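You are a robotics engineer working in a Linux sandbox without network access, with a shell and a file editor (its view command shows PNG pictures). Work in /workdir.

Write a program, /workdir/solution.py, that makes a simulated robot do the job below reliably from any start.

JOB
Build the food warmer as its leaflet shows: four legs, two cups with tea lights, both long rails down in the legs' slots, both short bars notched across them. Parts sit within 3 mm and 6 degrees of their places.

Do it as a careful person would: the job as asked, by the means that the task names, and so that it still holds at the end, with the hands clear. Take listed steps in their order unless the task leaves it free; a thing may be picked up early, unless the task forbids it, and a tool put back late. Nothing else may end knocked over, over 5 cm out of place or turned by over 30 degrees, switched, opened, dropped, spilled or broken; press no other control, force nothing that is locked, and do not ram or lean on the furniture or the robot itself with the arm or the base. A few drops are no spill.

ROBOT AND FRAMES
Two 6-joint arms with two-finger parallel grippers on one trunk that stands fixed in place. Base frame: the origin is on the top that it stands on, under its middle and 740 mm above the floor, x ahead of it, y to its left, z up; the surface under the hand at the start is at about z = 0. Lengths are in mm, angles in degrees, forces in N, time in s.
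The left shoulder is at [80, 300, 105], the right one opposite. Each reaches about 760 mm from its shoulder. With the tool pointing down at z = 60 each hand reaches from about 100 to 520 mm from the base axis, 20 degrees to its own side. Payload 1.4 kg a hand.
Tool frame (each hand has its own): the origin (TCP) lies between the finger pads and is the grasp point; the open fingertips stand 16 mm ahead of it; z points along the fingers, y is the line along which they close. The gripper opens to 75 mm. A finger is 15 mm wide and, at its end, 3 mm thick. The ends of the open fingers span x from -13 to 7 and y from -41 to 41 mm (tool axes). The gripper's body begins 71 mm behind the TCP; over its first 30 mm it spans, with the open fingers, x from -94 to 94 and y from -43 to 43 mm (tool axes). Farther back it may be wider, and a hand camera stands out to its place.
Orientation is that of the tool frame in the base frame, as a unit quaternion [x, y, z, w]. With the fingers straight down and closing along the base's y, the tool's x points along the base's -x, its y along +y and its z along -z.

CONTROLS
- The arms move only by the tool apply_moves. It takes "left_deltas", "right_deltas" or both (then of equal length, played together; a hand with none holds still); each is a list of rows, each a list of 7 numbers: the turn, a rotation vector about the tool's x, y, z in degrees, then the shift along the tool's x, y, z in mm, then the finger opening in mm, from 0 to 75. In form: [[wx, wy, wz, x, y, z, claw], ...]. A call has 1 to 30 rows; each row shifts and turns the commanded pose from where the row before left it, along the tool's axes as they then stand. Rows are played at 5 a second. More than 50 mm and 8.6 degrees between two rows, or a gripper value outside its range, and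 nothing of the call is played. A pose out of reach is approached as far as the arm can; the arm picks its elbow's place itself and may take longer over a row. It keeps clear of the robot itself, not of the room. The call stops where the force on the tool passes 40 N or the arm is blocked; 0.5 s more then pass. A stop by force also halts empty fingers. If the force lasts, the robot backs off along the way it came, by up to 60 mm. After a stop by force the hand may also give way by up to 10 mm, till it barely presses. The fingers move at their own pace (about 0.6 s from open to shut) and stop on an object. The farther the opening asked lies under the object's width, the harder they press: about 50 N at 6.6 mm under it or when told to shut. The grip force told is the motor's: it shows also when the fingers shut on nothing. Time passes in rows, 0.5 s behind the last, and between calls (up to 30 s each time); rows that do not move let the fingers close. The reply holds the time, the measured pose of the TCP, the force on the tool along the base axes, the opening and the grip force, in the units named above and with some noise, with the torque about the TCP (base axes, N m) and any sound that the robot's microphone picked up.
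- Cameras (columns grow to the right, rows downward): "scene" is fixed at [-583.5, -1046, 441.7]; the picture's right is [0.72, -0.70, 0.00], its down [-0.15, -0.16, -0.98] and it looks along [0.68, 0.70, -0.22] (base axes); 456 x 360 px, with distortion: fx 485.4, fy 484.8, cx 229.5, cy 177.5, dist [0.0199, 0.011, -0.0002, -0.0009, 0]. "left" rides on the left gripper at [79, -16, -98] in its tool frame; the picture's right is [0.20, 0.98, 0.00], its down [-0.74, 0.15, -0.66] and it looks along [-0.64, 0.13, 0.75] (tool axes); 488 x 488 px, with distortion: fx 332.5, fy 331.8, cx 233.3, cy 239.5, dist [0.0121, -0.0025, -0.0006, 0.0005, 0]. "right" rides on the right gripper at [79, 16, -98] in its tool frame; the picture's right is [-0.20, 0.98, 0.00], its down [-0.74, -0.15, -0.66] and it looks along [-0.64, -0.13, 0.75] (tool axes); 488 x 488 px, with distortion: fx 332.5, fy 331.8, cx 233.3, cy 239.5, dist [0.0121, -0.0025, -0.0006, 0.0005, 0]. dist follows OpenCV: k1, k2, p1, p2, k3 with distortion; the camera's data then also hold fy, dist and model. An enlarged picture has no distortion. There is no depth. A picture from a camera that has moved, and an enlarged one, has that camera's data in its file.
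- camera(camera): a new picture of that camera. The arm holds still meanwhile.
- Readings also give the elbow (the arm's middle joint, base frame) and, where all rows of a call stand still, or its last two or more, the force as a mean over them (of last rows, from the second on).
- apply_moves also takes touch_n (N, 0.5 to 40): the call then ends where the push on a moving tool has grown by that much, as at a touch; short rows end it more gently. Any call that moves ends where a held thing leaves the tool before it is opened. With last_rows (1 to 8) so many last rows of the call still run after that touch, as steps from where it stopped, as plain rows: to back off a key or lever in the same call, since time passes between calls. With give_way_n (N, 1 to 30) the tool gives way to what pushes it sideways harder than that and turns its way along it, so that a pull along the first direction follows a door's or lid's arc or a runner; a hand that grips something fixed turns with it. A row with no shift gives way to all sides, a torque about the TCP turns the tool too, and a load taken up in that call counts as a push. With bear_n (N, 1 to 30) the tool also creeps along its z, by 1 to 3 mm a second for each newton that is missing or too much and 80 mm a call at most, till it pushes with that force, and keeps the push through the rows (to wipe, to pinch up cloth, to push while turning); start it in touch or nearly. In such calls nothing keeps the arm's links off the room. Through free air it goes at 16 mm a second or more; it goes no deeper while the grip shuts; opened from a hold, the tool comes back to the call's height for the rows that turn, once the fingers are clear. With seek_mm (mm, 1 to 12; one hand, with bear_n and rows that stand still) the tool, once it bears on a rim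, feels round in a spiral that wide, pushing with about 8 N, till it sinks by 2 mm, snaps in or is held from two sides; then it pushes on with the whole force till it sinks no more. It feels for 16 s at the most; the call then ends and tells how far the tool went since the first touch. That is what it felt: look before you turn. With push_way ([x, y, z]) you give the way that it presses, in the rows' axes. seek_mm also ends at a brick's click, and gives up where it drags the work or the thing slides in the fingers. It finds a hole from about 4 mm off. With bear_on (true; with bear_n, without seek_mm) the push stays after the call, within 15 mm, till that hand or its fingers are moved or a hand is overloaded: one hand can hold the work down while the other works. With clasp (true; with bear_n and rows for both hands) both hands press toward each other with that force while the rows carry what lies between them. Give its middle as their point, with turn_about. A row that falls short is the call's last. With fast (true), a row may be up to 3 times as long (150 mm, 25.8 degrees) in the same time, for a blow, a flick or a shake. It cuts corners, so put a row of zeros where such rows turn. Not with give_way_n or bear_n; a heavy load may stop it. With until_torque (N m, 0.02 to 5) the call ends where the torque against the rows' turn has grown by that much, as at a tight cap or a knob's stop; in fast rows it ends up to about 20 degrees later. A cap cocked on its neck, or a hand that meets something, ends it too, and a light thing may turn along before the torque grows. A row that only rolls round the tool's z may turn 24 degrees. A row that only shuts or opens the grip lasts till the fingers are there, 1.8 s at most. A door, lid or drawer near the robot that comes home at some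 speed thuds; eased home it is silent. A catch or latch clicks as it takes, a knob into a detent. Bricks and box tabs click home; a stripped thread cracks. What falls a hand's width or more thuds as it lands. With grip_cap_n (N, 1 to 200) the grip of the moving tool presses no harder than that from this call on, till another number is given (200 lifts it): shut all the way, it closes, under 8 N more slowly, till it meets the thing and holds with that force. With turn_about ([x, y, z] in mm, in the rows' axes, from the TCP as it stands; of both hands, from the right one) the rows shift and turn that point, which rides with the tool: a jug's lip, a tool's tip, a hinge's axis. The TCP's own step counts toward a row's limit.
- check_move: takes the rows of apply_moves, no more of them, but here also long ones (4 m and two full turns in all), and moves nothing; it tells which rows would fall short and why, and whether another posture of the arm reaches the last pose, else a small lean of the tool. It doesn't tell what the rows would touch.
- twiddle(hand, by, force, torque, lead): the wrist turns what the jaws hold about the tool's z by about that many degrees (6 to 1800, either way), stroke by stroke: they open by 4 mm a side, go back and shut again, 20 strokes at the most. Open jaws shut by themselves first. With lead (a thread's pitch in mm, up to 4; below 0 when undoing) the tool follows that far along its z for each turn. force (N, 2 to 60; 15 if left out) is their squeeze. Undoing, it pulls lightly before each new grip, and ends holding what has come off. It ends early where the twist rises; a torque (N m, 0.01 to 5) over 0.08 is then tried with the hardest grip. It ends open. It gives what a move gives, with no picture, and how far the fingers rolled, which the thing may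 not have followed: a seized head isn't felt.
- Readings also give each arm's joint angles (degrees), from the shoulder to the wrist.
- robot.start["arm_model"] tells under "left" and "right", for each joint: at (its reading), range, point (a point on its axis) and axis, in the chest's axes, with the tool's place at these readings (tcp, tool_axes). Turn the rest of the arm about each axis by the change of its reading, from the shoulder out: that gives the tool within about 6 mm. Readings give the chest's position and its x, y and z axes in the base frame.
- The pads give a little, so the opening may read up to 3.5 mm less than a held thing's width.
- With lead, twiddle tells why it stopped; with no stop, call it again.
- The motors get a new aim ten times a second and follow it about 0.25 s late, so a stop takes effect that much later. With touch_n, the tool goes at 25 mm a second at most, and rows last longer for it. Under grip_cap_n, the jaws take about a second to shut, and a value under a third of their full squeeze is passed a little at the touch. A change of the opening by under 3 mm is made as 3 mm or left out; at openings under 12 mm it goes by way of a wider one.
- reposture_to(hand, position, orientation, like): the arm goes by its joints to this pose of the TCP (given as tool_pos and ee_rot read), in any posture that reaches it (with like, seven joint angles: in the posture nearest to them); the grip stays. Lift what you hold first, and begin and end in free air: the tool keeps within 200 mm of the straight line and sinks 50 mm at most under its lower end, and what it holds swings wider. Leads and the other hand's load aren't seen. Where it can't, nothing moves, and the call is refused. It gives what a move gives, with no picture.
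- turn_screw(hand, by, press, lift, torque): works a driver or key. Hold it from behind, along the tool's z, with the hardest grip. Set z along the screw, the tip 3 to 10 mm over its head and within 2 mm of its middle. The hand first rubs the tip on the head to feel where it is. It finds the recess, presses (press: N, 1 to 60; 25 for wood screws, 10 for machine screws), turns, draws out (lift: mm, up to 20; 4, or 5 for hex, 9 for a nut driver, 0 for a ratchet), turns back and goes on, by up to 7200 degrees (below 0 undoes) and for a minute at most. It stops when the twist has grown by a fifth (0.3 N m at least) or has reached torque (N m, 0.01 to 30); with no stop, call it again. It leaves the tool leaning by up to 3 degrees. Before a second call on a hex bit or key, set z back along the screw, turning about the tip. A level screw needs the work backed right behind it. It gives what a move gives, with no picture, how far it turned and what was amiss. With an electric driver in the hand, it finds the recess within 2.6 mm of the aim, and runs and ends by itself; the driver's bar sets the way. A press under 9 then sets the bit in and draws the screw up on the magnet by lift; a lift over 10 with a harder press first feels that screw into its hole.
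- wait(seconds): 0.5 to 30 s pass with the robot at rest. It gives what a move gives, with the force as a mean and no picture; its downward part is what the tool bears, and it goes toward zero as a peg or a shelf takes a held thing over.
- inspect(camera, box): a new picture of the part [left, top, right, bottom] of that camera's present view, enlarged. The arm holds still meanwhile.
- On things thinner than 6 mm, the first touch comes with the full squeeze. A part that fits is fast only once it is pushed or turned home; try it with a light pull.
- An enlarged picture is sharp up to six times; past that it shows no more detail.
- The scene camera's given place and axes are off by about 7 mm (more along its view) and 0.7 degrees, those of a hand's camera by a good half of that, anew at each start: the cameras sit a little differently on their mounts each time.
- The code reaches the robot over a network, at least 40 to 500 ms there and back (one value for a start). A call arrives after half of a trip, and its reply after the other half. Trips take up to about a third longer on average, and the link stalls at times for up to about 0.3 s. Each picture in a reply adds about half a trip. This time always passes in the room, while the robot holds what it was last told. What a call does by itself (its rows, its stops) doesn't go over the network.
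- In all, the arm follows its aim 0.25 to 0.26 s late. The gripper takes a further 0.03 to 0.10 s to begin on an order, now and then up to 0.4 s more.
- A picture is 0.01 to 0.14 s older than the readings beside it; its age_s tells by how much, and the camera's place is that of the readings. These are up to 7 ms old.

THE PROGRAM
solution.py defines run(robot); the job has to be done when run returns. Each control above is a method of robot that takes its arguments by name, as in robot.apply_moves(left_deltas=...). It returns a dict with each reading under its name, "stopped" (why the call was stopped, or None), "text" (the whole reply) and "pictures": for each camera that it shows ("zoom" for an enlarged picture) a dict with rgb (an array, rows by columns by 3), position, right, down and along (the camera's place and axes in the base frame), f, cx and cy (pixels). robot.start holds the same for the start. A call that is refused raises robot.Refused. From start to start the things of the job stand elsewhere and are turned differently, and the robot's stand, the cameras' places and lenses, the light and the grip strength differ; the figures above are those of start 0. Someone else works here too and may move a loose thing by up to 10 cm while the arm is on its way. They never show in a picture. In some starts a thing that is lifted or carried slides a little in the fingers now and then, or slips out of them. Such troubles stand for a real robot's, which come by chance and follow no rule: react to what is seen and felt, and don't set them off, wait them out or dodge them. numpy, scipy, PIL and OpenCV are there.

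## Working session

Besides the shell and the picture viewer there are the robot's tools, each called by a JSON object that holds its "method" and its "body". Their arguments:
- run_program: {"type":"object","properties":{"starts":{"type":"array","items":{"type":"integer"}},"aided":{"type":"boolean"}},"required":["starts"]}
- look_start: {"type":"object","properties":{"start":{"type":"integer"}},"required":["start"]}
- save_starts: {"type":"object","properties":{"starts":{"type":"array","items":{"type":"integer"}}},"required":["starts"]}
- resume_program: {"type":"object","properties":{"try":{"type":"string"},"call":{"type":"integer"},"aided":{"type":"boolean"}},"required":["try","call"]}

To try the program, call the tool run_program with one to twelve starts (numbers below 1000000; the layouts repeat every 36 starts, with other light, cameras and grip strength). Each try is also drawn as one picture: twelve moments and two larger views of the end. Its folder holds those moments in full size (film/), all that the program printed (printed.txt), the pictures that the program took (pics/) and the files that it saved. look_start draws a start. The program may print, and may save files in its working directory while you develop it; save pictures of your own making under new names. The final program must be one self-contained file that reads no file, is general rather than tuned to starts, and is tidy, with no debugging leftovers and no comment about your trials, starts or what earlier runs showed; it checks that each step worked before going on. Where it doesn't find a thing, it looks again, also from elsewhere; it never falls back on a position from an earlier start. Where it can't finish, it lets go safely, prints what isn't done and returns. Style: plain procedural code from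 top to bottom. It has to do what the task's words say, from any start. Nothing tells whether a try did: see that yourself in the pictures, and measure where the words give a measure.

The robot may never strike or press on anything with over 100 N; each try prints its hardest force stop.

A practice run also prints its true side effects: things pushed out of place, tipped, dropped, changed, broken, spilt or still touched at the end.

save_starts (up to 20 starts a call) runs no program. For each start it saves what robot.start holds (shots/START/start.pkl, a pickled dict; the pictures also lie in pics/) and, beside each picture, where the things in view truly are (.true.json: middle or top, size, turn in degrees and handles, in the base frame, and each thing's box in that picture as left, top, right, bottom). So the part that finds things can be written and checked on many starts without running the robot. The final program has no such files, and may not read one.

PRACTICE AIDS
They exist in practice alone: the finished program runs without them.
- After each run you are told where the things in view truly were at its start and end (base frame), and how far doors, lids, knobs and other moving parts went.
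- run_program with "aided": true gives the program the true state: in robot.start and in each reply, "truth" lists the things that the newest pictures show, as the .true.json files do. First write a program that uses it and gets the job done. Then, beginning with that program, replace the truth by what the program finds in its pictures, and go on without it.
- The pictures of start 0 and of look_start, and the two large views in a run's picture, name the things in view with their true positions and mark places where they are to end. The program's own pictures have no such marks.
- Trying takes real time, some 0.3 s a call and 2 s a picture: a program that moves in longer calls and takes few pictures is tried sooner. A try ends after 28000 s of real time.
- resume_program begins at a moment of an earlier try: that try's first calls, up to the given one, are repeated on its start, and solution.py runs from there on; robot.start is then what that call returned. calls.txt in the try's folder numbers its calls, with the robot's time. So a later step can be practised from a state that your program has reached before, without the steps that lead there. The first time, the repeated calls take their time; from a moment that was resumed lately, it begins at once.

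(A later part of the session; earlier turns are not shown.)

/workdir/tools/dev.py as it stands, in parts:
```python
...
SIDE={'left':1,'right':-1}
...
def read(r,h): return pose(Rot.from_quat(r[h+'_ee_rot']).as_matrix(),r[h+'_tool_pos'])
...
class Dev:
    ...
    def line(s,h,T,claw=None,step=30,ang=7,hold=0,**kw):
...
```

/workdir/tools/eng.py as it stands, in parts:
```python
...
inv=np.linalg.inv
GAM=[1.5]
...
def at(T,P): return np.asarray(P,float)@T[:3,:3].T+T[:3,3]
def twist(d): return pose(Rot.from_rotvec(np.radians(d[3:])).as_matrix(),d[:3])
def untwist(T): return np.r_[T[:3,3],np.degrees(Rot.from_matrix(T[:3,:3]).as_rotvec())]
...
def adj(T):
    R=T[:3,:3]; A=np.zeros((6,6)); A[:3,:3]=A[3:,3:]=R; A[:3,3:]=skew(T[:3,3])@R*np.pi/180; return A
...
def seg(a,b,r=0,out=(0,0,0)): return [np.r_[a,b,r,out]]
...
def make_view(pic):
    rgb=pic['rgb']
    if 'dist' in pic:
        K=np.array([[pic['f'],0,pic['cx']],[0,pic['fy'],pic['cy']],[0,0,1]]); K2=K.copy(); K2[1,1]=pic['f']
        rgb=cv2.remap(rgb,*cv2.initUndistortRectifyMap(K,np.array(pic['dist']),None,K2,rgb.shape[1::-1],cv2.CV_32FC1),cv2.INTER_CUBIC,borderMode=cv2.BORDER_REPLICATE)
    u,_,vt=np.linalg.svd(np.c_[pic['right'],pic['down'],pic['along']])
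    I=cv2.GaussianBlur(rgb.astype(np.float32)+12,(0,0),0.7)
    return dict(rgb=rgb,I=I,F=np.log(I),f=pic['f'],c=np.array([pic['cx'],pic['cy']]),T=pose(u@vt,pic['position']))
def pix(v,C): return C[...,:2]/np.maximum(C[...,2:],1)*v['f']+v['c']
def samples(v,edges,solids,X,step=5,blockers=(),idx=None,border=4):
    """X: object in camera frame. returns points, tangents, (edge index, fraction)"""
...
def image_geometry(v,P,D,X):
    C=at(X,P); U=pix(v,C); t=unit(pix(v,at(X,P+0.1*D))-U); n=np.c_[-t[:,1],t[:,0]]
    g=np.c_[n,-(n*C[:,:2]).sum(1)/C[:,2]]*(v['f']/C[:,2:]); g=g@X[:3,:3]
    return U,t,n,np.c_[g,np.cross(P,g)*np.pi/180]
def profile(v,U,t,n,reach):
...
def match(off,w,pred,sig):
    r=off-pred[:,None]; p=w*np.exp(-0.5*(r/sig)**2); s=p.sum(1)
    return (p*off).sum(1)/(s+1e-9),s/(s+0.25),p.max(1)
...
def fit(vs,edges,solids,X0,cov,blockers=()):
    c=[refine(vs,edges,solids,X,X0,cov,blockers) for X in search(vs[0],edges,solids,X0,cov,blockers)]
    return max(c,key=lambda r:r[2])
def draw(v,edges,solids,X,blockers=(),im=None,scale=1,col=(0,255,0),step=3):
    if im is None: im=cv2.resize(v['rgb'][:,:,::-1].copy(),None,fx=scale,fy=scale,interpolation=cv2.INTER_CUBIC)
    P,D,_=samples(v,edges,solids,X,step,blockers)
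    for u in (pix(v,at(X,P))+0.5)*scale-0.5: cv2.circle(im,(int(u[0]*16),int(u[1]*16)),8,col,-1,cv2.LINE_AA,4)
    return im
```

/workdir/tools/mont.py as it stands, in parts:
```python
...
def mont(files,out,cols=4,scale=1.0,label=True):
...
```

```bash
cd /workdir; cat tools/geo3.py; cat tools/cal1.py; cat solution.py; cat tools/tab.py tools/mont.py
```

```text
from geo1 import *
L=pickle.load(open('runs/007_start0/log.pkl','rb'))
def slab(outline,hy):
    E=[]
    for y in (hy,-hy): E+=loop([(x,y,z) for x,z in outline])
    for x,z in outline: E+=seg((x,-hy,z),(x,hy,z))
    return E
def mirror(half): return half+[(-x,z) for x,z in half[::-1]]
def rail_model(p):
    a,w,d,c,b,W,D,C,k=[p[i] for i in 'a w d c b W D C k'.split()]; L,H=p['L'],p['H']
    o=mirror([(b-W-C,0),(b-W,C),(b-W,D),(b+W,D),(b+W,C),(b+W+C,0),(L,0),(L,H-k),(L-k,H),(a+w+c,H),(a+w,H-c),(a+w,H-d),(a-w,H-d),(a-w,H-c),(a-w-c,H)])
    S=[box((-a+w+c,-3,0),(a-w-c,3,H)),box((-b+W+C,-3,0),(b-W-C,3,H-d)),box((-L,-3,D),(L,3,H-d))]
    for s in (1,-1):
        x=sorted([s*(a+w+c),s*(L-k)]); S.append(box((x[0],-3,D),(x[1],3,H)))
        x=sorted([s*(b+W+C),s*L]); S.append(box((x[0],-3,0),(x[1],3,H-k)))
    return np.array(slab(o,p['hy'])),S
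def bar_model(p):
    b,W,D,C,k=[p[i] for i in 'b W D C k'.split()]; L,H=p['L'],p['H']
    o=mirror([(b-W-C,0),(b-W,C),(b-W,D),(b+W,D),(b+W,C),(b+W+C,0),(L,0),(L,H-k),(L-k,H)])
    S=[box((-b+W+C,-3,0),(b-W-C,3,H)),box((-L+k,-3,D),(L-k,3,H))]
    for s in (1,-1):
        x=sorted([s*(b+W+C),s*L]); S.append(box((x[0],-3,0),(x[1],3,H-k)))
    return np.array(slab(o,p['hy'])),S
def leg_model(p):
    h,w,f,H,c=[p[i] for i in 'h w f H c'.split()]
    E=rect(h,h,f)+rect(h,h,0)
    for a in (1,-1):
        for b in (1,-1): E+=seg((a*h,b*h,0),(a*h,b*h,H-c))+seg((a*h,b*w,f),(a*h,b*w,H-c))
        E+=seg((-h,a*w,f),(h,a*w,f))
        for y,o in((h-c,a),(w+c,-a)): E+=seg((-h+c,a*y,H-c),(h-c,a*y,H-c),c,(0,o*.707,.707))
        for b in (1,-1): E+=seg((b*(h-c),a*(w+c),H-c),(b*(h-c),a*(h-c),H-c),c,(b*.707,0,.707))
    return np.array(E),[box((-h,-h,0),(h,h,f)),box((-h,w,f),(h,h,H-c/2)),box((-h,-h,f),(h,-w,H-c/2))]
def sides(r,z0,z1): return seg((0,0,z0),(0,0,z1),r)+seg((0,0,z1),(0,0,z0),r)
def cup_model(p):
    return np.array(circle(p['ro'],p['H'])+circle(p['ri'],p['H'])+circle(p['ro'],0)+sides(p['ro'],0,p['H'])+circle(p['rf'],p['zf'])),[np.array(x) for x in ring_solids(p['rf'],p['ro'],p['H'])]
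def ring_solids(ri,ro,H):
    out=[]
    for a in np.arange(24)*15:
        B=box((ri+.1,-ro*.14,0),(ro*.99,ro*.14,H)); B[:,:3]=B[:,:3]@rz(a).T; out.append(B)
    return out+[drum(ro-.3,0,1.5)]
def light_model(p):
    return np.array(circle(p['ri'],p['H'])+circle(p['ro'],0)+sides(p['ro'],0,p['H'])),[drum(p['ri'],0,p['H']-.1,n=32)]
def do(model,p,free,tag,poses,show,obj=(1,1,.5,.3,.3,.7),its=(3,3,2,2,1.5,1,1,.7,.7)):
    G=groups_of(L,lambda t:t in tag); E,S=model(p); GG=[]
    for g,To in zip(G,poses):
        for T in (To if isinstance(To,list) else [To]):
            g=dict(g); v=g['vs'][0]; T2=T.copy()
            X0=inv(v['T'])@T; g['X'],c,sc=fit([v],E,S,X0,cov_for(g['Tt'],T,(6,2),obj),g['bl']); 
            g['X'],c,sc2=refine(g['vs'],E,S,g['X'],g['X'],c*30,g['bl'],(6,4,3,2,1)); print(g['i'],round(sc,2),round(sc2,2),end='; '); GG.append(g)
    joint_fit(model,p,free.split(),GG,its); E,S=model(p)
    for g in GG: show.append(draw(g['vs'][-1],E,S,g['X'],g['bl'],step=5))
if __name__=='__main__':
  ims=[]
  do(rail_model,dict(a=40,w=3.6,d=12,c=1.5,b=90,W=10,D=4,C=1.5,k=4,L=112,H=24,hy=3),'a w d c b W D C k',['rail'],[pose(rz(-96),[233,-299,0])]+[pose(rz(-79),[520,27,0])]*3,ims)
  do(bar_model,dict(b=56,W=3.6,D=12,C=1.5,k=4,L=80,H=24,hy=3),'b W D C k',['bar'],[pose(rz(-91),[350,-273,8])]*2,ims)
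  do(cup_model,dict(ro=23.5,ri=20.6,H=20,rf=19.6,zf=3),'ri H rf zf',['cup'],[pose(rz(0),[305,284,0])]*2,ims)
  do(light_model,dict(ro=19,ri=18.6,H=20),'ri H',['light'],[pose(rz(0),[317,365,0])]*2,ims)
  do(leg_model,dict(h=9,w=3.6,f=72,H=88,c=1.5),'w f c',['leg'],[pose(rz(-14),[409,230,8]),pose(rz(-104),[424,292,8])],ims)
  mont(ims,'pics/m.png',4)
import sys,pickle; sys.path.insert(0,'/workdir/tools')
from eng import *; from dev import *
from scipy.optimize import least_squares
D=pickle.load(open(sys.argv[1],'rb'))
J=[0,1,3,4,5,6]
def grav(h,q):
    # lever of a unit mass at tool/gripper and forearm
    def hts(q):
        T=fk(h,q); el=105+264*np.cos(np.radians(q[1]))
        wr=el+np.hypot(245,60)*np.sin(np.arctan2(60,245)-np.radians(q[1]+q[3]-90))
        return 1.0*at(T,[-44,0,-120])[2]+0.5*wr+1.0*(el+wr)/2+1.0*el/2
    g=np.zeros(6)
    for k,j in enumerate(J):
        d=np.zeros(7); d[j]=0.01; g[k]=(hts(q+d)-hts(q))/np.radians(0.01)/1000*9.8
    return -g
for h in ('left','right'):
    R=[d for d in D if d[0]==h]
    Q=[ik(h,d[1]) for d in R]; G=[grav(h,q) for q in Q]; B=[(ik(h,d[3])-q)[J] for d,q in zip(R,Q)]
    def res(x,use):
        out=[]
        for d,q,g,b in zip(R,Q,G,B):
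            qq=q.copy(); qq[J]+=x[:6]+use[0]*x[18:24]*g+use[1]*x[24:30]*np.clip(b/0.4,-1,1)+use[2]*x[30:36]*(q[J]-[0,0,90,0,90,0])/100
            T=twist(x[12:18]*[1,1,1,use[3],use[3],1])@fk(h,qq)@twist(x[6:12])
            out.append(untwist(inv(T)@d[2])*[1,1,1,3,3,3])
        return np.r_[np.ravel(out),x[:6]*0.1,x[6:9]*0.1,x[9:12]*0.5,x[12:15]*.5,x[15:18]*1,x[18:]*0.1]
    for use in [(0,0,0,0),(1,0,0,0),(0,1,0,0),(1,1,0,0),(1,1,1,0),(1,1,1,1)]:
        s=least_squares(res,np.zeros(36),args=(use,)); r=s.fun[:6*len(R)].reshape(-1,6)/[1,1,1,3,3,3]
        print(h,use,'rms',r.std(0)); 
        if use[:2]==(1,1): print('   off',s.x[:6],'mount',s.x[6:12],'world',s.x[12:18],'\n   grav',s.x[18:24],'back',s.x[24:30],'scale',s.x[30:])
    if h=='left':
        for d,q,b in zip(R,Q,B):
            if d[5]=='fine': print(untwist(inv(d[1])@d[2]),b)
import sys; sys.path.insert(0,'/workdir/tools')
from dev import *
def run(robot):
    D=Dev(robot)
    D.line('left',tool([350,250,180],0,20))
    D.line('right',tool([330,-292,180],0,20))
    for c in (75,40,18,0):
        D.line('left',tool([230,150,100],-30,-8),c,hold=5); D.pic('left','claw%d'%c); D.zoom('left',[90,160,370,440],'claw%d'%c)
        D.line('right',tool([240,-380,100],0,-8),c,hold=5); D.pic('right','claw%d'%c); D.zoom('right',[90,160,370,440],'claw%d'%c)
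    for yaw,c,tilt in ((-12,75,0),(30,75,0),(78,75,0),(78,10,0),(-50,75,0),(-102,40,0)):
        T=tool([250,-400,130],yaw,tilt); print(margin('right',T))
        D.line('right',T,c,hold=5); r=D.pic('scene','hand'); u,v=project(r['pictures']['scene'],[250,-400,250]); D.zoom('scene',[u-140,max(0,v-110),u+140,v+110],'hand')
        u,v=project(r['pictures']['scene'],[250,-400,190]); D.zoom('scene',[u-90,v-70,u+90,v+70],'hand')
    D.save()
import json,glob,pickle,sys
import numpy as np
def things(s):
    out=[]
    for c in ['scene','left','right']:
        for t in json.load(open(f'shots/{s}/pics/000_{c}.true.json'))['things']:
            if not any(o['name']==t['name'] and o['centre']==t['centre'] for o in out): out.append(t)
    return out
if __name__=='__main__':
  for s in map(int,sys.argv[1:]):
    d=pickle.load(open(f'shots/{s}/start.pkl','rb'))
    p=d['pictures']['scene']
    print('==',s,'cam',p['position'],p['along'],p['f'],p['rgb'].shape,'L',d['left_tool_pos'],'R',d['right_tool_pos'], d['pictures']['left']['f'], d['pictures']['left']['rgb'].shape)
    by={}
    for t in things(s): by.setdefault(t['name'],[]).append(t)
    for n in sorted(by):
        print('  ',n.split()[-1] if 'rack' not in n else n,by[n][0]['size'],' '.join('(%d,%d,%d|%d%s)'%(*t['centre'],t['yaw'],' T%d'%t['tilt'] if t['tilt'] else '') for t in by[n]))
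import sys,cv2,numpy as np
def mont(files,out,cols=4,scale=1.0,label=True):
    ims=[]
    for f in files:
        im=cv2.imread(f) if isinstance(f,str) else f
        if scale!=1: im=cv2.resize(im,None,fx=scale,fy=scale,interpolation=cv2.INTER_AREA if scale<1 else cv2.INTER_CUBIC)
        im=im.copy()
        if label and isinstance(f,str): cv2.putText(im,'/'.join(f.split('/')[-3:])[-40:],(3,12),0,0.4,(0,255,255),1)
        ims.append(im)
    h=max(i.shape[0] for i in ims); w=max(i.shape[1] for i in ims)
    rows=(len(ims)+cols-1)//cols
    M=np.zeros((rows*h,cols*w,3),np.uint8)
    for k,i in enumerate(ims): M[k//cols*h:k//cols*h+i.shape[0],k%cols*w:k%cols*w+i.shape[1]]=i
    cv2.imwrite(out,M)
if __name__=='__main__':
    mont(sys.argv[4:],sys.argv[1],int(sys.argv[2]),float(sys.argv[3]))
```

```bash
cd /workdir; cat > /tmp/v.py <<'E'
import sys,pickle; sys.path.insert(0,'tools')
from mont import mont
L=pickle.load(open('runs/012_start29/log.pkl','rb'))
a=[];b=[]
for e in L:
    if e['pic']:
        for k,p in e['pic'].items():
            (a if e['tag'].startswith('claw') else b).append(p['rgb'][:,:,::-1]); print(e['tag'],k,p['rgb'].shape,e['read']['left_opening'],e['read']['right_opening'])
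mont(a,'pics/m.png',4,0.9); mont([x for i,x in enumerate(b) if i%3],'pics/m2.png',4,1)
E
python /tmp/v.py
```

```text
claw75 left (488, 488, 3) 75.0 75.0
claw75 zoom (488, 488, 3) 75.0 75.0
claw75 right (488, 488, 3) 75.0 75.0
claw75 zoom (488, 488, 3) 75.0 75.0
claw40 left (488, 488, 3) 40.0 75.0
claw40 zoom (488, 488, 3) 40.0 75.0
claw40 right (488, 488, 3) 40.0 40.0
claw40 zoom (488, 488, 3) 40.0 40.0
claw18 left (488, 488, 3) 18.1 40.0
claw18 zoom (488, 488, 3) 18.1 40.0
claw18 right (488, 488, 3) 18.1 18.1
claw18 zoom (488, 488, 3) 18.1 18.1
claw0 left (488, 488, 3) 0.0 18.1
claw0 zoom (488, 488, 3) 0.0 18.1
claw0 right (488, 488, 3) 0.0 0.0
claw0 zoom (488, 488, 3) 0.0 0.0
hand scene (360, 456, 3) 0.0 75.0
hand zoom (360, 456, 3) 0.0 75.0
hand zoom (360, 456, 3) 0.0 75.0
hand scene (360, 456, 3) 0.0 75.0
hand zoom (360, 456, 3) 0.0 75.0
hand zoom (360, 456, 3) 0.0 75.0
hand scene (360, 456, 3) 0.0 75.0
hand zoom (360, 456, 3) 0.0 75.0
hand zoom (360, 456, 3) 0.0 75.0
hand scene (360, 456, 3) 0.0 10.1
hand zoom (360, 456, 3) 0.0 10.1
hand zoom (360, 456, 3) 0.0 10.1
hand scene (360, 456, 3) 0.0 75.0
hand zoom (360, 456, 3) 0.0 75.0
hand zoom (360, 456, 3) 0.0 75.0
hand scene (360, 456, 3) 0.0 40.0
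hand zoom (360, 456, 3) 0.0 40.0
hand zoom (360, 456, 3) 0.0 40.0
```

View /workdir/pics/m.png

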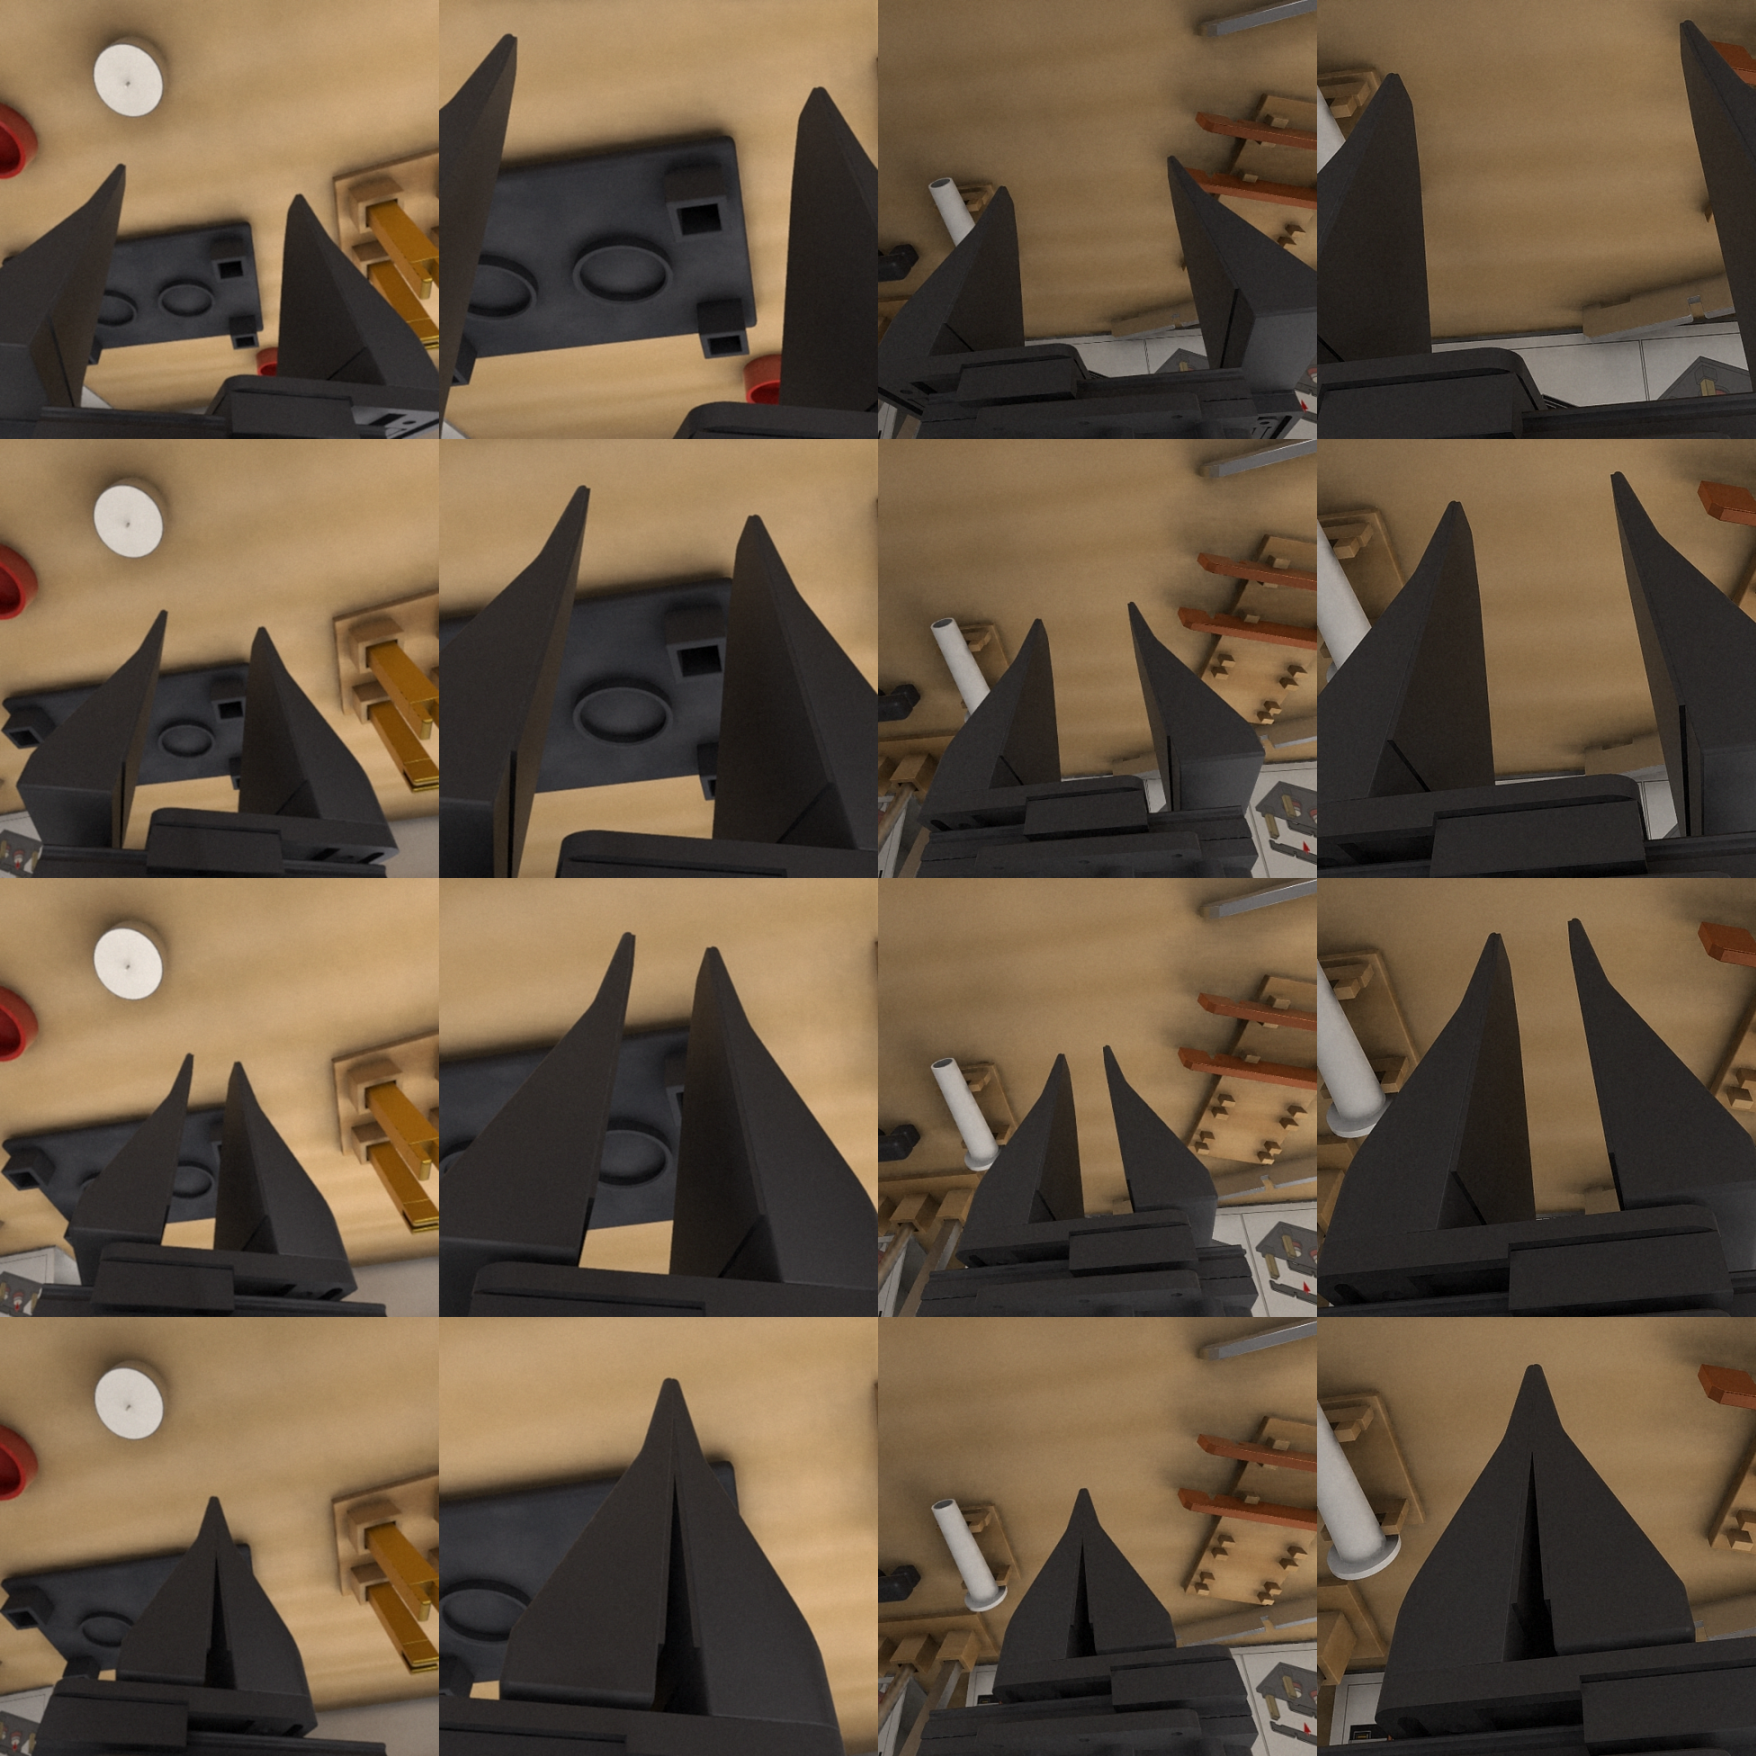

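View /workdir/pics/m2.png

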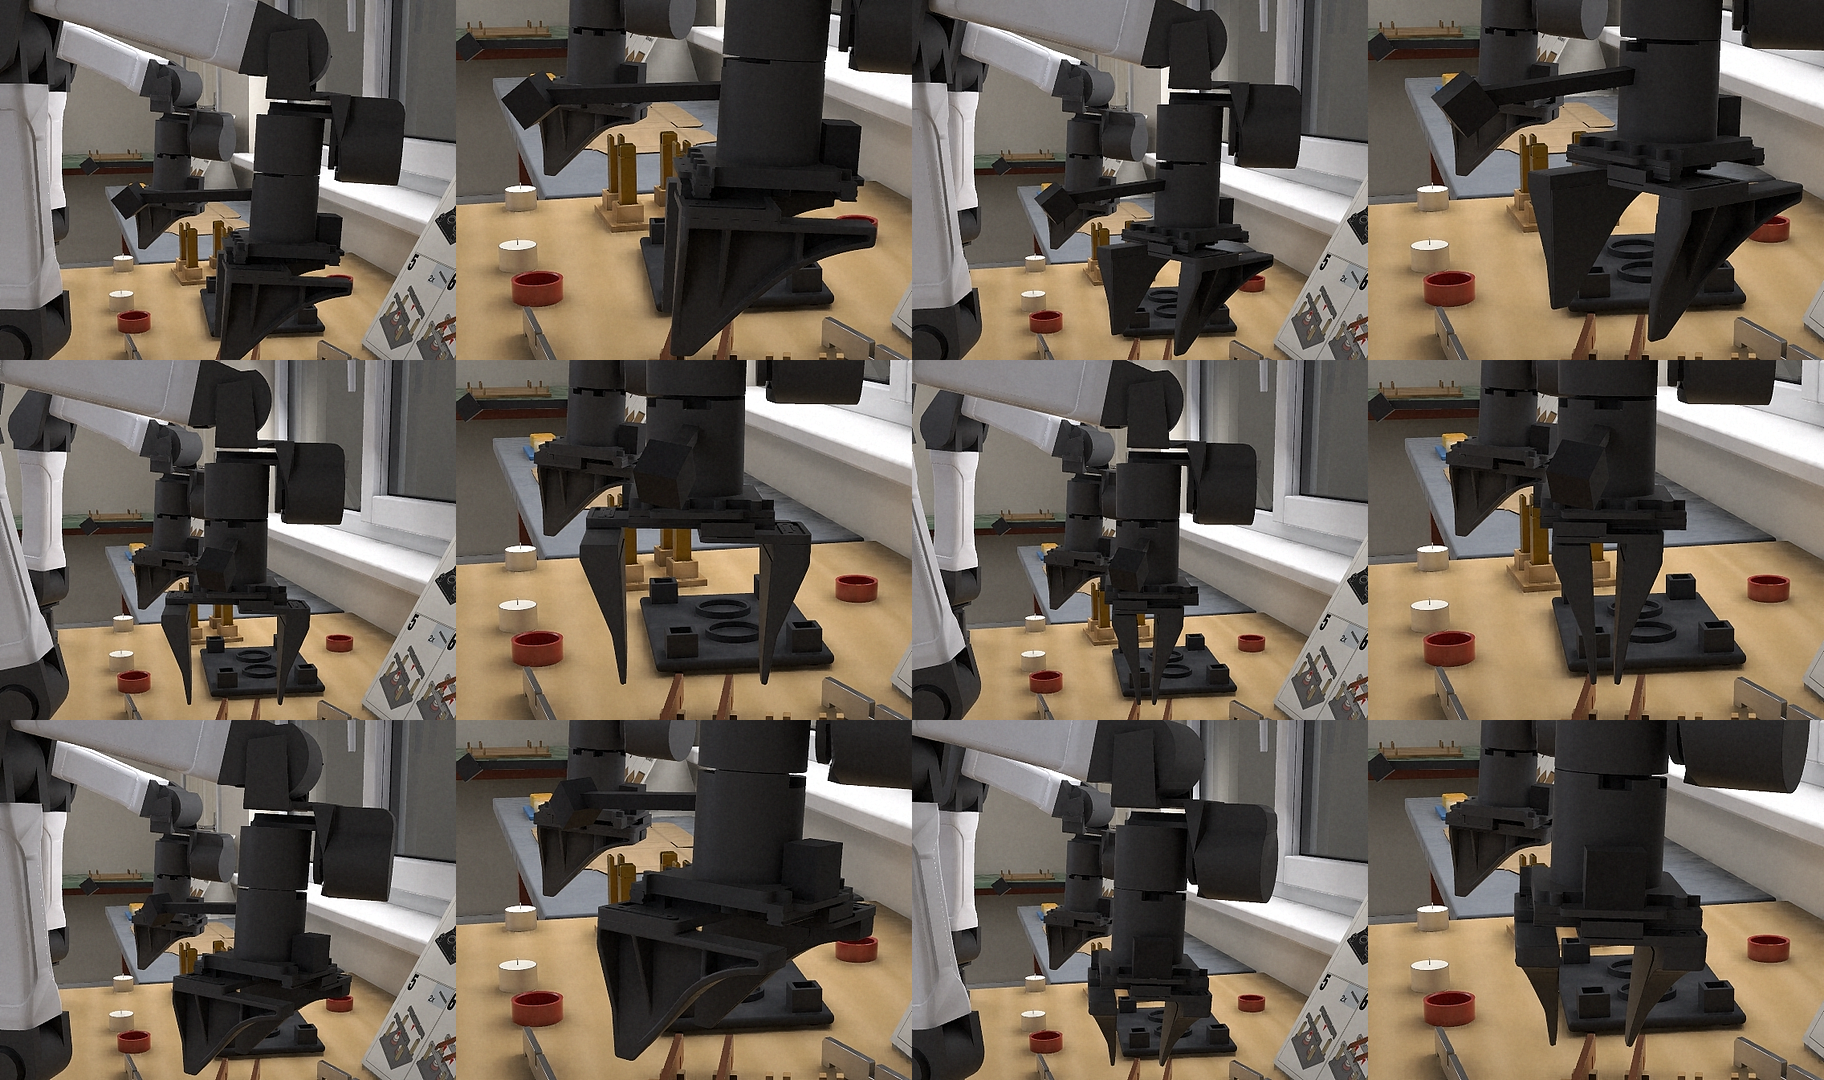

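```bash
cd /workdir; cat > /tmp/v.py <<'E'
import sys,pickle; sys.path.insert(0,'tools')
from eng import *; from dev import *; from mont import mont
L=pickle.load(open('runs/012_start29/log.pkl','rb'))
H=[e for e in L if e['pic'] and e['tag']=='hand' and 'zoom' in e['pic']]
print({k:v for k,v in H[0]['pic']['zoom'].items() if k!='rgb'})
print({k:v for k,v in L[3]['pic']['left'].items() if k!='rgb'} if L[3]['pic'] else None)
ims=[]
for e,plane in ((H[0],'xz'),(H[4],'yz'),(H[10],'yz'),(H[1],'xz')):
    v=make_view(e['pic']['zoom']); T=read(e['read'],'right'); X=inv(v['T'])@T
    g=np.arange(-150,150,1/3.); zz=np.arange(-290,40,1/3.)
    A,Z=np.meshgrid(g,zz); P=np.stack([A,0*A,Z] if plane=='xz' else [0*A,A,Z],-1)
    U=pix(v,at(X,P)).astype(np.float32); im=cv2.remap((255*(v['rgb'][:,:,::-1]/255.)**0.6).astype(np.uint8),U[...,0],U[...,1],cv2.INTER_CUBIC)
    for a in range(-140,150,20): cv2.line(im,((a+150)*3,0),((a+150)*3,1000),(0,200,0) if a else (0,0,255),1); cv2.putText(im,str(a),((a+150)*3+2,12),0,0.4,(0,255,255),1)
    for a in range(-280,40,20): cv2.line(im,(0,(a+290)*3),(1000,(a+290)*3),(0,200,0) if a else (0,0,255),1); cv2.putText(im,str(a),(2,(a+290)*3-2),0,0.4,(0,255,255),1)
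    ims.append(im); print(inv(X)[:3,3])
mont(ims[:2],'pics/m.png',2)
E
python /tmp/v.py
```

```text
{'position': array([ 126.6, -968.5,  317.3]), 'right': array([ 0.97, -0.25,  0.  ]), 'down': array([-0.05, -0.21, -0.98]), 'along': array([ 0.25,  0.95, -0.21]), 'f': 717.1, 'cx': 258.0, 'cy': 250.7, 'age_s': 0.042}
{'position': array([168.7, 170.3, 209.8]), 'right': array([0.33, 0.95, 0.03]), 'down': array([ 0.76, -0.28,  0.59]), 'along': array([ 0.56, -0.17, -0.81]), 'f': 332.5, 'cx': 233.3, 'cy': 239.5, 'fy': 331.8, 'dist': array([ 0.01, -0.  , -0.  ,  0.  ,  0.  ]), 'model': 'radial', 'age_s': 0.033}
[  19.91 -583.35 -187.  ]
[ 579.54   -6.92 -177.65]
[-580.59  -21.67 -179.66]
[  19.91 -583.35 -187.  ]
```

View /workdir/pics/m.png

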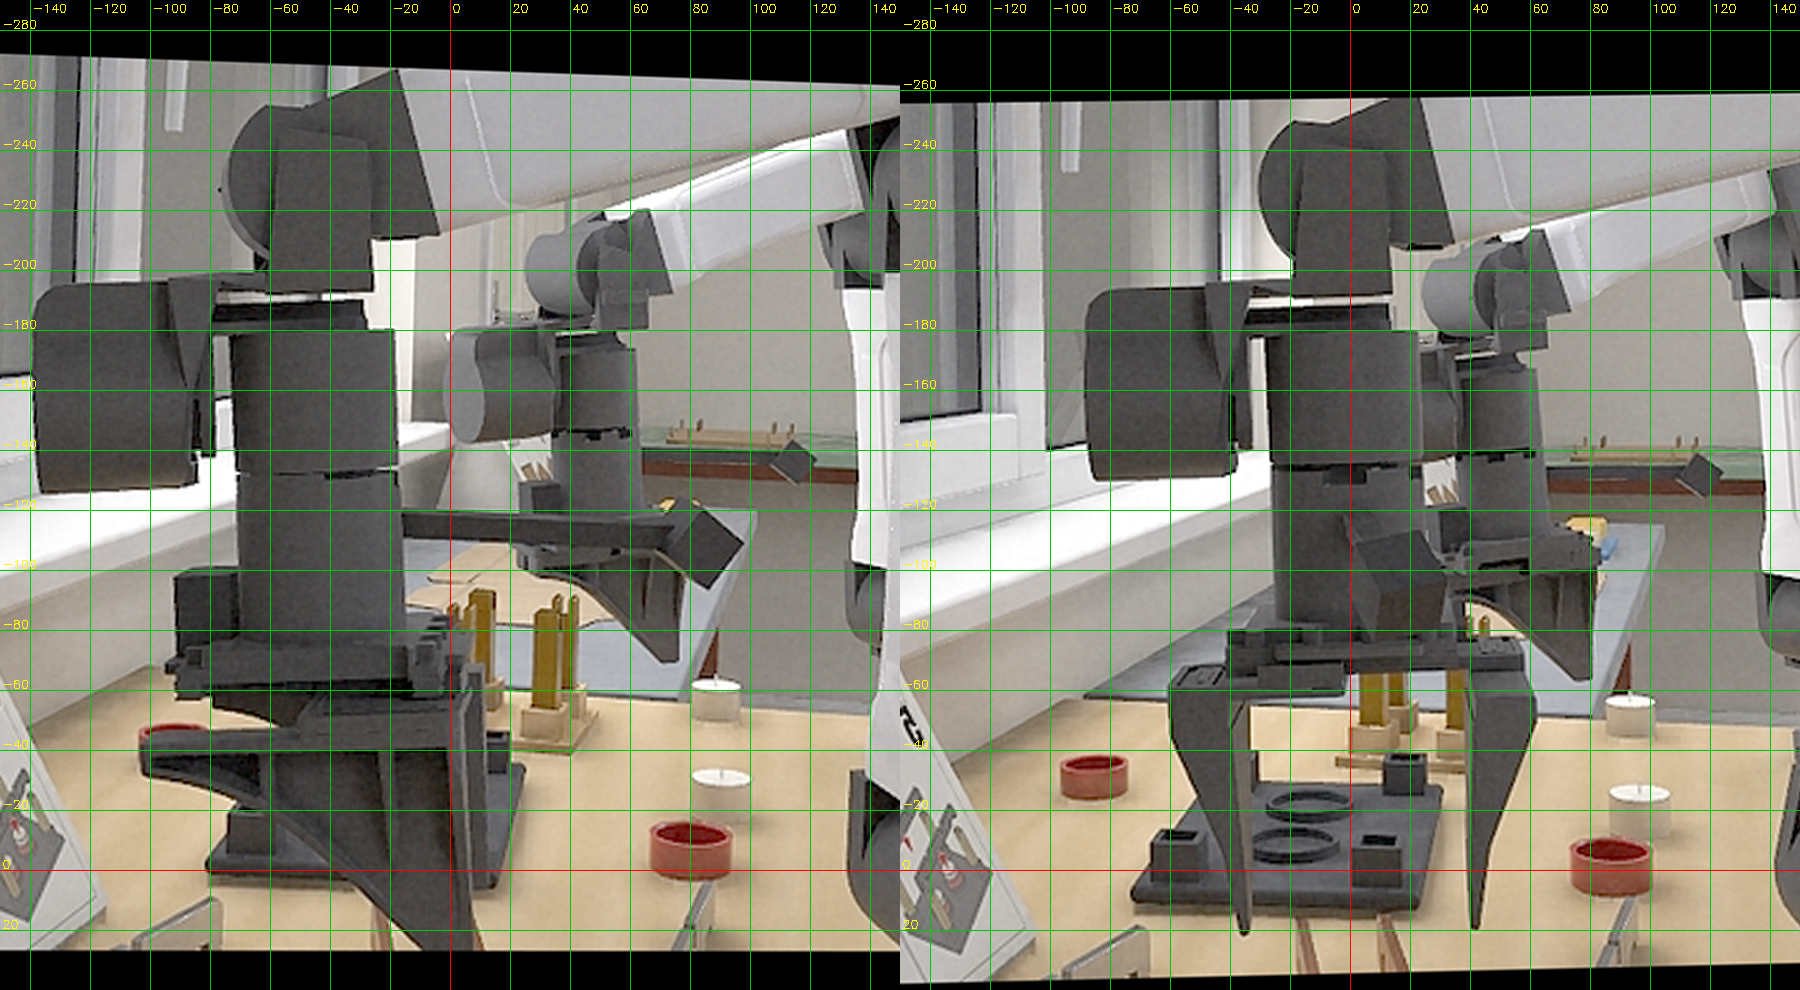

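```bash
cd /workdir; cat > tools/fing.py <<'E'
import sys,pickle; sys.path.insert(0,'/workdir/tools')
from eng import *; from dev import *; from mont import mont
GAM[0]=2
def model(p,w):
    E=[];S=[]
    for s in (1,-1):
        f=lambda x,y,z:(x,s*(w/2+y),z)
        E+=seg(f(p['xa'],p['ya'],13),f(p['xb'],p['yb'],-40))
        E+=seg(f(p['xc'],p['yc'],13),f(p['xd'],p['yd'],-3))
        E+=seg(f(p['xe'],p['ye'],-9),f(p['xf'],p['yf'],-36))
        E+=seg(f(p['xg'],p['yg'],12),f(p['xh'],p['yh'],-10))
        E+=seg(f(p['xg'],p['yg']+.5,p['zt']),f(p['xg'],p['yg']+2,p['zt']))
        from scipy.spatial import ConvexHull
        for pts in ([f(x,y,z) for z,xs,ys in((15,(-12,6),(.3,2)),(-8,(-30,6),(.3,5))) for x in xs for y in ys],[f(x,y,z) for z,xs,ys in((-8,(-30,6),(.5,5)),(-45,(-70,6),(2,18))) for x in xs for y in ys]):
            q=np.unique(ConvexHull(pts).equations.round(4),axis=0); q[:,3]*=-1; S.append(q)
    return np.array(E),S
G=[]
for run in ('012_start29','007_start0'):
    L=pickle.load(open('runs/%s/log.pkl'%run,'rb'))
    for h in SIDE:
        g=dict(vs=[],h=h,name=run)
        for i,e in enumerate(L):
            if e['pic'] and str(e['tag']).startswith(('claw','fing')):
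                k=list(e['pic'])[0]
                if k!='zoom': cur=k
                if cur==h:
                    v=make_view(e['pic'][k]); v['w']=e['read'][h+'_opening']; g['vs'].append(v); g['X0']=inv(v['T'])@read(e['read'],h)
        if g['vs']: G.append(g); print(run,h,len(g['vs']),inv(g['X0'])[:3,3],untwist(inv(g['X0']))[3:])
for s in range(40):
    d=pickle.load(open('shots/%d/start.pkl'%s,'rb'))
    for h in SIDE:
        v=make_view(d['pictures'][h]); v['w']=d[h+'_opening']; G.append(dict(vs=[v],h=h,name=s,X0=inv(v['T'])@read(d,h)))
        if s<4: print(s,h,inv(G[-1]['X0'])[:3,3],untwist(inv(G[-1]['X0']))[3:],v['f'],v['c'],v['rgb'].shape)
p=dict(xa=7,ya=0,xb=7,yb=1.5,xc=7,yc=3,xd=7,yd=5.5,xe=7,ye=7,xf=7,yf=18,xg=-14,yg=0,xh=-33,yh=0,zt=16)
def covm(X): 
    A=adj(inv(X)); return A@np.diag([3.5**2]*3+[.3**2]*3)@A.T
for g in G:
    v=g['vs'][0]; E,S=model(p,v['w']); g['X'],c,g['sc']=fit([v],E,S,g['X0'],covm(g['X0']))
print(np.array([g['sc'] for g in G]))
free=list(p); n=len(free)
for sig in (4,4,3,3,2,2,1.5,1.5,1,1,.7,.7):
    N=n+6*len(G); H=np.eye(N)*1e-3; b=np.zeros(N); tot=[]
    H[:n,:n]+=np.eye(n)*.05
    for gi,g in enumerate(G):
        X=g['X']; ix=np.r_[np.arange(n),n+6*gi+np.arange(6)]; g['q']=[]
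        for v in g['vs']:
            E,S=model(p,v['w']); P,D,idx=samples(v,E,S,X,2)
            if len(P)<3: continue
            U,t,nn,J=image_geometry(v,P,D,X); off,w=profile(v,U,t,nn,8); o,q,_=match(off,w,np.zeros(len(P)),sig)
            Jp=np.zeros((len(P),n+6)); Jp[:,n:]=J
            for j,k in enumerate(free):
                p2=dict(p); p2[k]+=0.01; P2,_,_=samples(v,model(p2,v['w'])[0] if 0 else E+(model.d[k] if hasattr(model,'d') else (model(p2,v['w'])[0]-E)),S,X,idx=idx); Jp[:,j]=((pix(v,at(X,P2))-U)*nn).sum(1)/0.01
            H[np.ix_(ix,ix)]+=Jp.T@(Jp*q[:,None]); b[ix]+=Jp.T@(q*o); tot.append(((q*o*o).sum(),q.sum(),len(q))); g['q'].append(q.mean())
            if not hasattr(model,'d'): model.d={k:model({**p,k:p[k]+.01},40)[0]-model(p,40)[0] for k in free}
        I=inv(covm(g['X0'])); ii=ix[n:]; H[np.ix_(ii,ii)]+=I; b[ii]-=I@untwist(inv(g['X0'])@X)
    d=np.linalg.solve(H,b)
    for j,k in enumerate(free): p[k]+=d[j]
    for gi,g in enumerate(G): g['X']=g['X']@twist(d[n+6*gi:n+6*gi+6])
    t=np.sum(tot,0); print(sig,np.sqrt(t[0]/t[1]),t[1]/t[2])
print({k:round(float(x),2) for k,x in p.items()})
for h in SIDE:
    M=np.array([untwist(g['X0']@inv(g['X'])) for g in G if g['h']==h]); print(h,M.mean(0),M.std(0))
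print(np.array([np.mean(g['q']) for g in G]))
ims=[draw(v,*model(p,v['w']),g['X'],step=5) for g in G[:2] for v in g['vs'][1::2]]+[draw(g['vs'][0],*model(p,75),g['X'],step=4) for g in G[10:14]]
mont(ims,'pics/m.png',4)
E
time python tools/fing.py
```

```text
bash:  1992 Killed                     python tools/fing.py

real	2m20.319s
user	0m11.822s
sys	1m3.312s
```

View /workdir/pics/m.png

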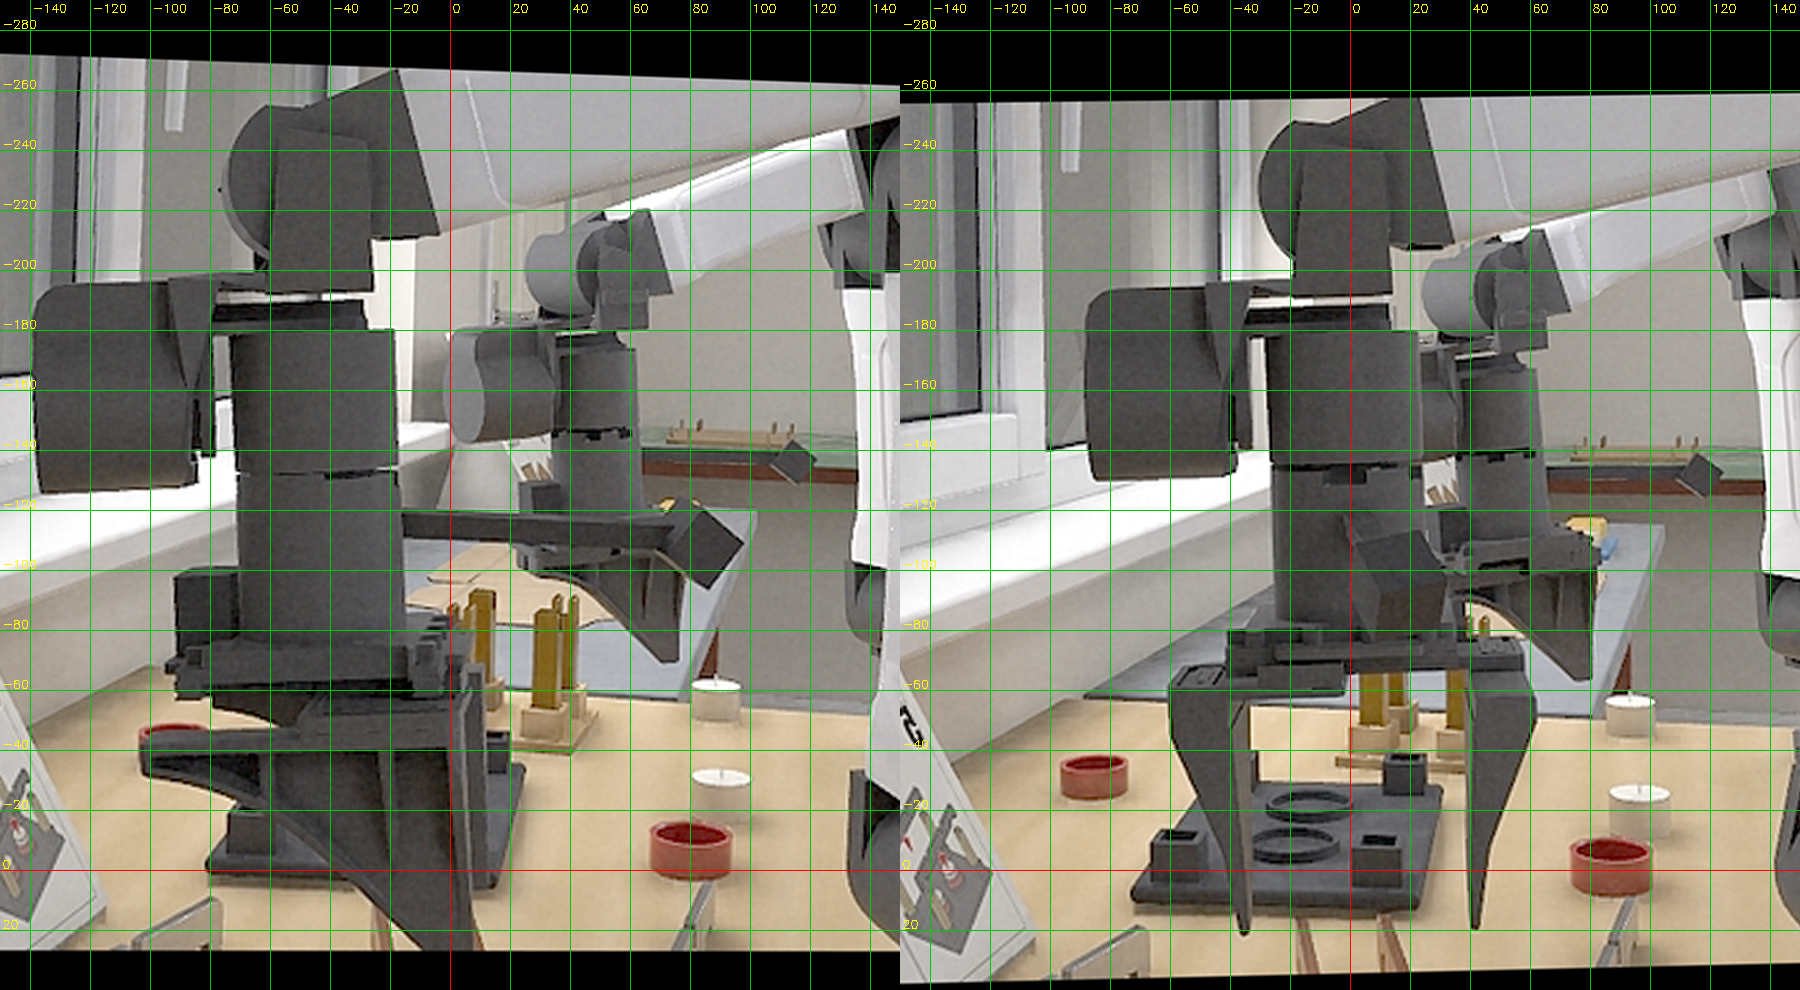

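```bash
cd /workdir; python - <<'E'
s=open('tools/fing.py').read()
s=s.replace("covm(g['X0']))\nprint","covm(g['X0']))\n    for k in list(v):\n        if k=='O' or isinstance(k,tuple): del v[k]\nprint")
open('tools/fing.py','w').write(s)
E
time python -u tools/fing.py
```

```text
012_start29 left 8 [ 79.64 -16.15 -98.32] [-34.46 -27.94  74.66]
012_start29 right 8 [ 78.47  16.32 -97.35] [-29.64 -36.25  96.72]
007_start0 right 5 [ 78.15  16.71 -97.4 ] [-29.44 -36.19  96.81]
0 left [ 78.8  -15.5  -98.58] [-34.27 -28.01  74.7 ] 332.5 [233.3 239.5] (488, 488, 3)
0 right [ 78.21  16.74 -97.19] [-29.42 -36.25  96.85] 332.5 [233.3 239.5] (488, 488, 3)
1 left [ 78.7  -16.99 -98.2 ] [-34.3  -27.92  74.82] 332.5 [233.3 239.5] (488, 488, 3)
1 right [ 78.94  16.28 -97.56] [-29.37 -36.24  96.86] 332.5 [233.3 239.5] (488, 488, 3)
2 left [ 78.64 -16.93 -98.29] [-34.34 -27.91  74.61] 332.5 [233.3 239.5] (488, 488, 3)
2 right [ 78.92  16.59 -96.94] [-29.4  -36.26  96.66] 332.5 [233.3 239.5] (488, 488, 3)
3 left [ 77.89 -16.51 -98.66] [-34.39 -27.88  74.8 ] 332.5 [233.3 239.5] (488, 488, 3)
3 right [ 78.52  15.81 -96.9 ] [-29.56 -36.12  96.93] 332.5 [233.3 239.5] (488, 488, 3)
[0.56 0.64 0.56 0.57 0.56 0.6  0.62 0.6  0.59 0.57 0.53 0.63 0.66 0.65 0.6  0.67 0.55 0.64 0.57 0.64 0.57 0.62 0.62 0.66 0.6  0.59 0.63 0.55 0.61 0.58 0.62
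 0.58 0.55 0.59 0.66 0.61 0.59 0.68 0.51 0.61 0.61 0.59 0.59 0.54 0.6  0.67 0.58 0.6  0.57 0.61 0.56 0.62 0.6  0.64 0.5  0.61 0.61 0.58 0.58 0.56 0.64 0.61
 0.66 0.57 0.56 0.63 0.54 0.61 0.6  0.68 0.61 0.65 0.63 0.57 0.63 0.52 0.6  0.65 0.58 0.62 0.6  0.56 0.63]
4 0.963884239723202 0.8252772835649964
4 0.8787481539367421 0.8254913425886377
3 0.7434012809126301 0.8048073105850687
3 0.7282035116186784 0.8052211418180069
2 0.6708209352284954 0.770076172293303
2 0.6378407835110019 0.7721809200342208
1.5 0.6057893479487167 0.744966921949694
1.5 0.5903124847488581 0.7460253404602055
1 0.5429248771470282 0.6953187085811073
1 0.5218984054359305 0.6972508676363114
0.7 0.461564678918051 0.642354540628212
0.7 0.4402261777729014 0.6462840800410503
{'xa': 8.42, 'ya': -0.81, 'xb': 9.68, 'yb': 1.71, 'xc': 7.49, 'yc': 3.02, 'xd': 7.73, 'yd': 5.65, 'xe': 8.17, 'ye': 5.55, 'xf': 9.25, 'yf': 15.21, 'xg': -6.77, 'yg': -0.11, 'xh': -25.7, 'yh': 0.35, 'zt': 3.95}
left [ 0.27 -0.42  0.42 -0.08  0.14 -0.38] [2.07 2.43 4.13 0.22 0.34 0.27]
right [-1.71  0.71 -0.16  0.19  0.51 -0.01] [2.35 2.64 5.23 0.21 0.44 0.32]
[0.54 0.57 0.55 0.66 0.62 0.63 0.66 0.68 0.65 0.69 0.61 0.69 0.66 0.73 0.64 0.73 0.63 0.72 0.61 0.69 0.69 0.72 0.63 0.71 0.64 0.69 0.68 0.59 0.65 0.65 0.66
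 0.69 0.61 0.69 0.64 0.7  0.65 0.74 0.61 0.66 0.65 0.65 0.65 0.62 0.65 0.74 0.67 0.7  0.69 0.73 0.62 0.71 0.63 0.72 0.62 0.71 0.67 0.69 0.68 0.65 0.66 0.68
 0.66 0.68 0.62 0.69 0.66 0.73 0.64 0.75 0.66 0.73 0.67 0.65 0.66 0.62 0.63 0.73 0.67 0.7  0.65 0.68 0.66]
real	0m20.586s
user	0m19.686s
sys	0m1.220s
```

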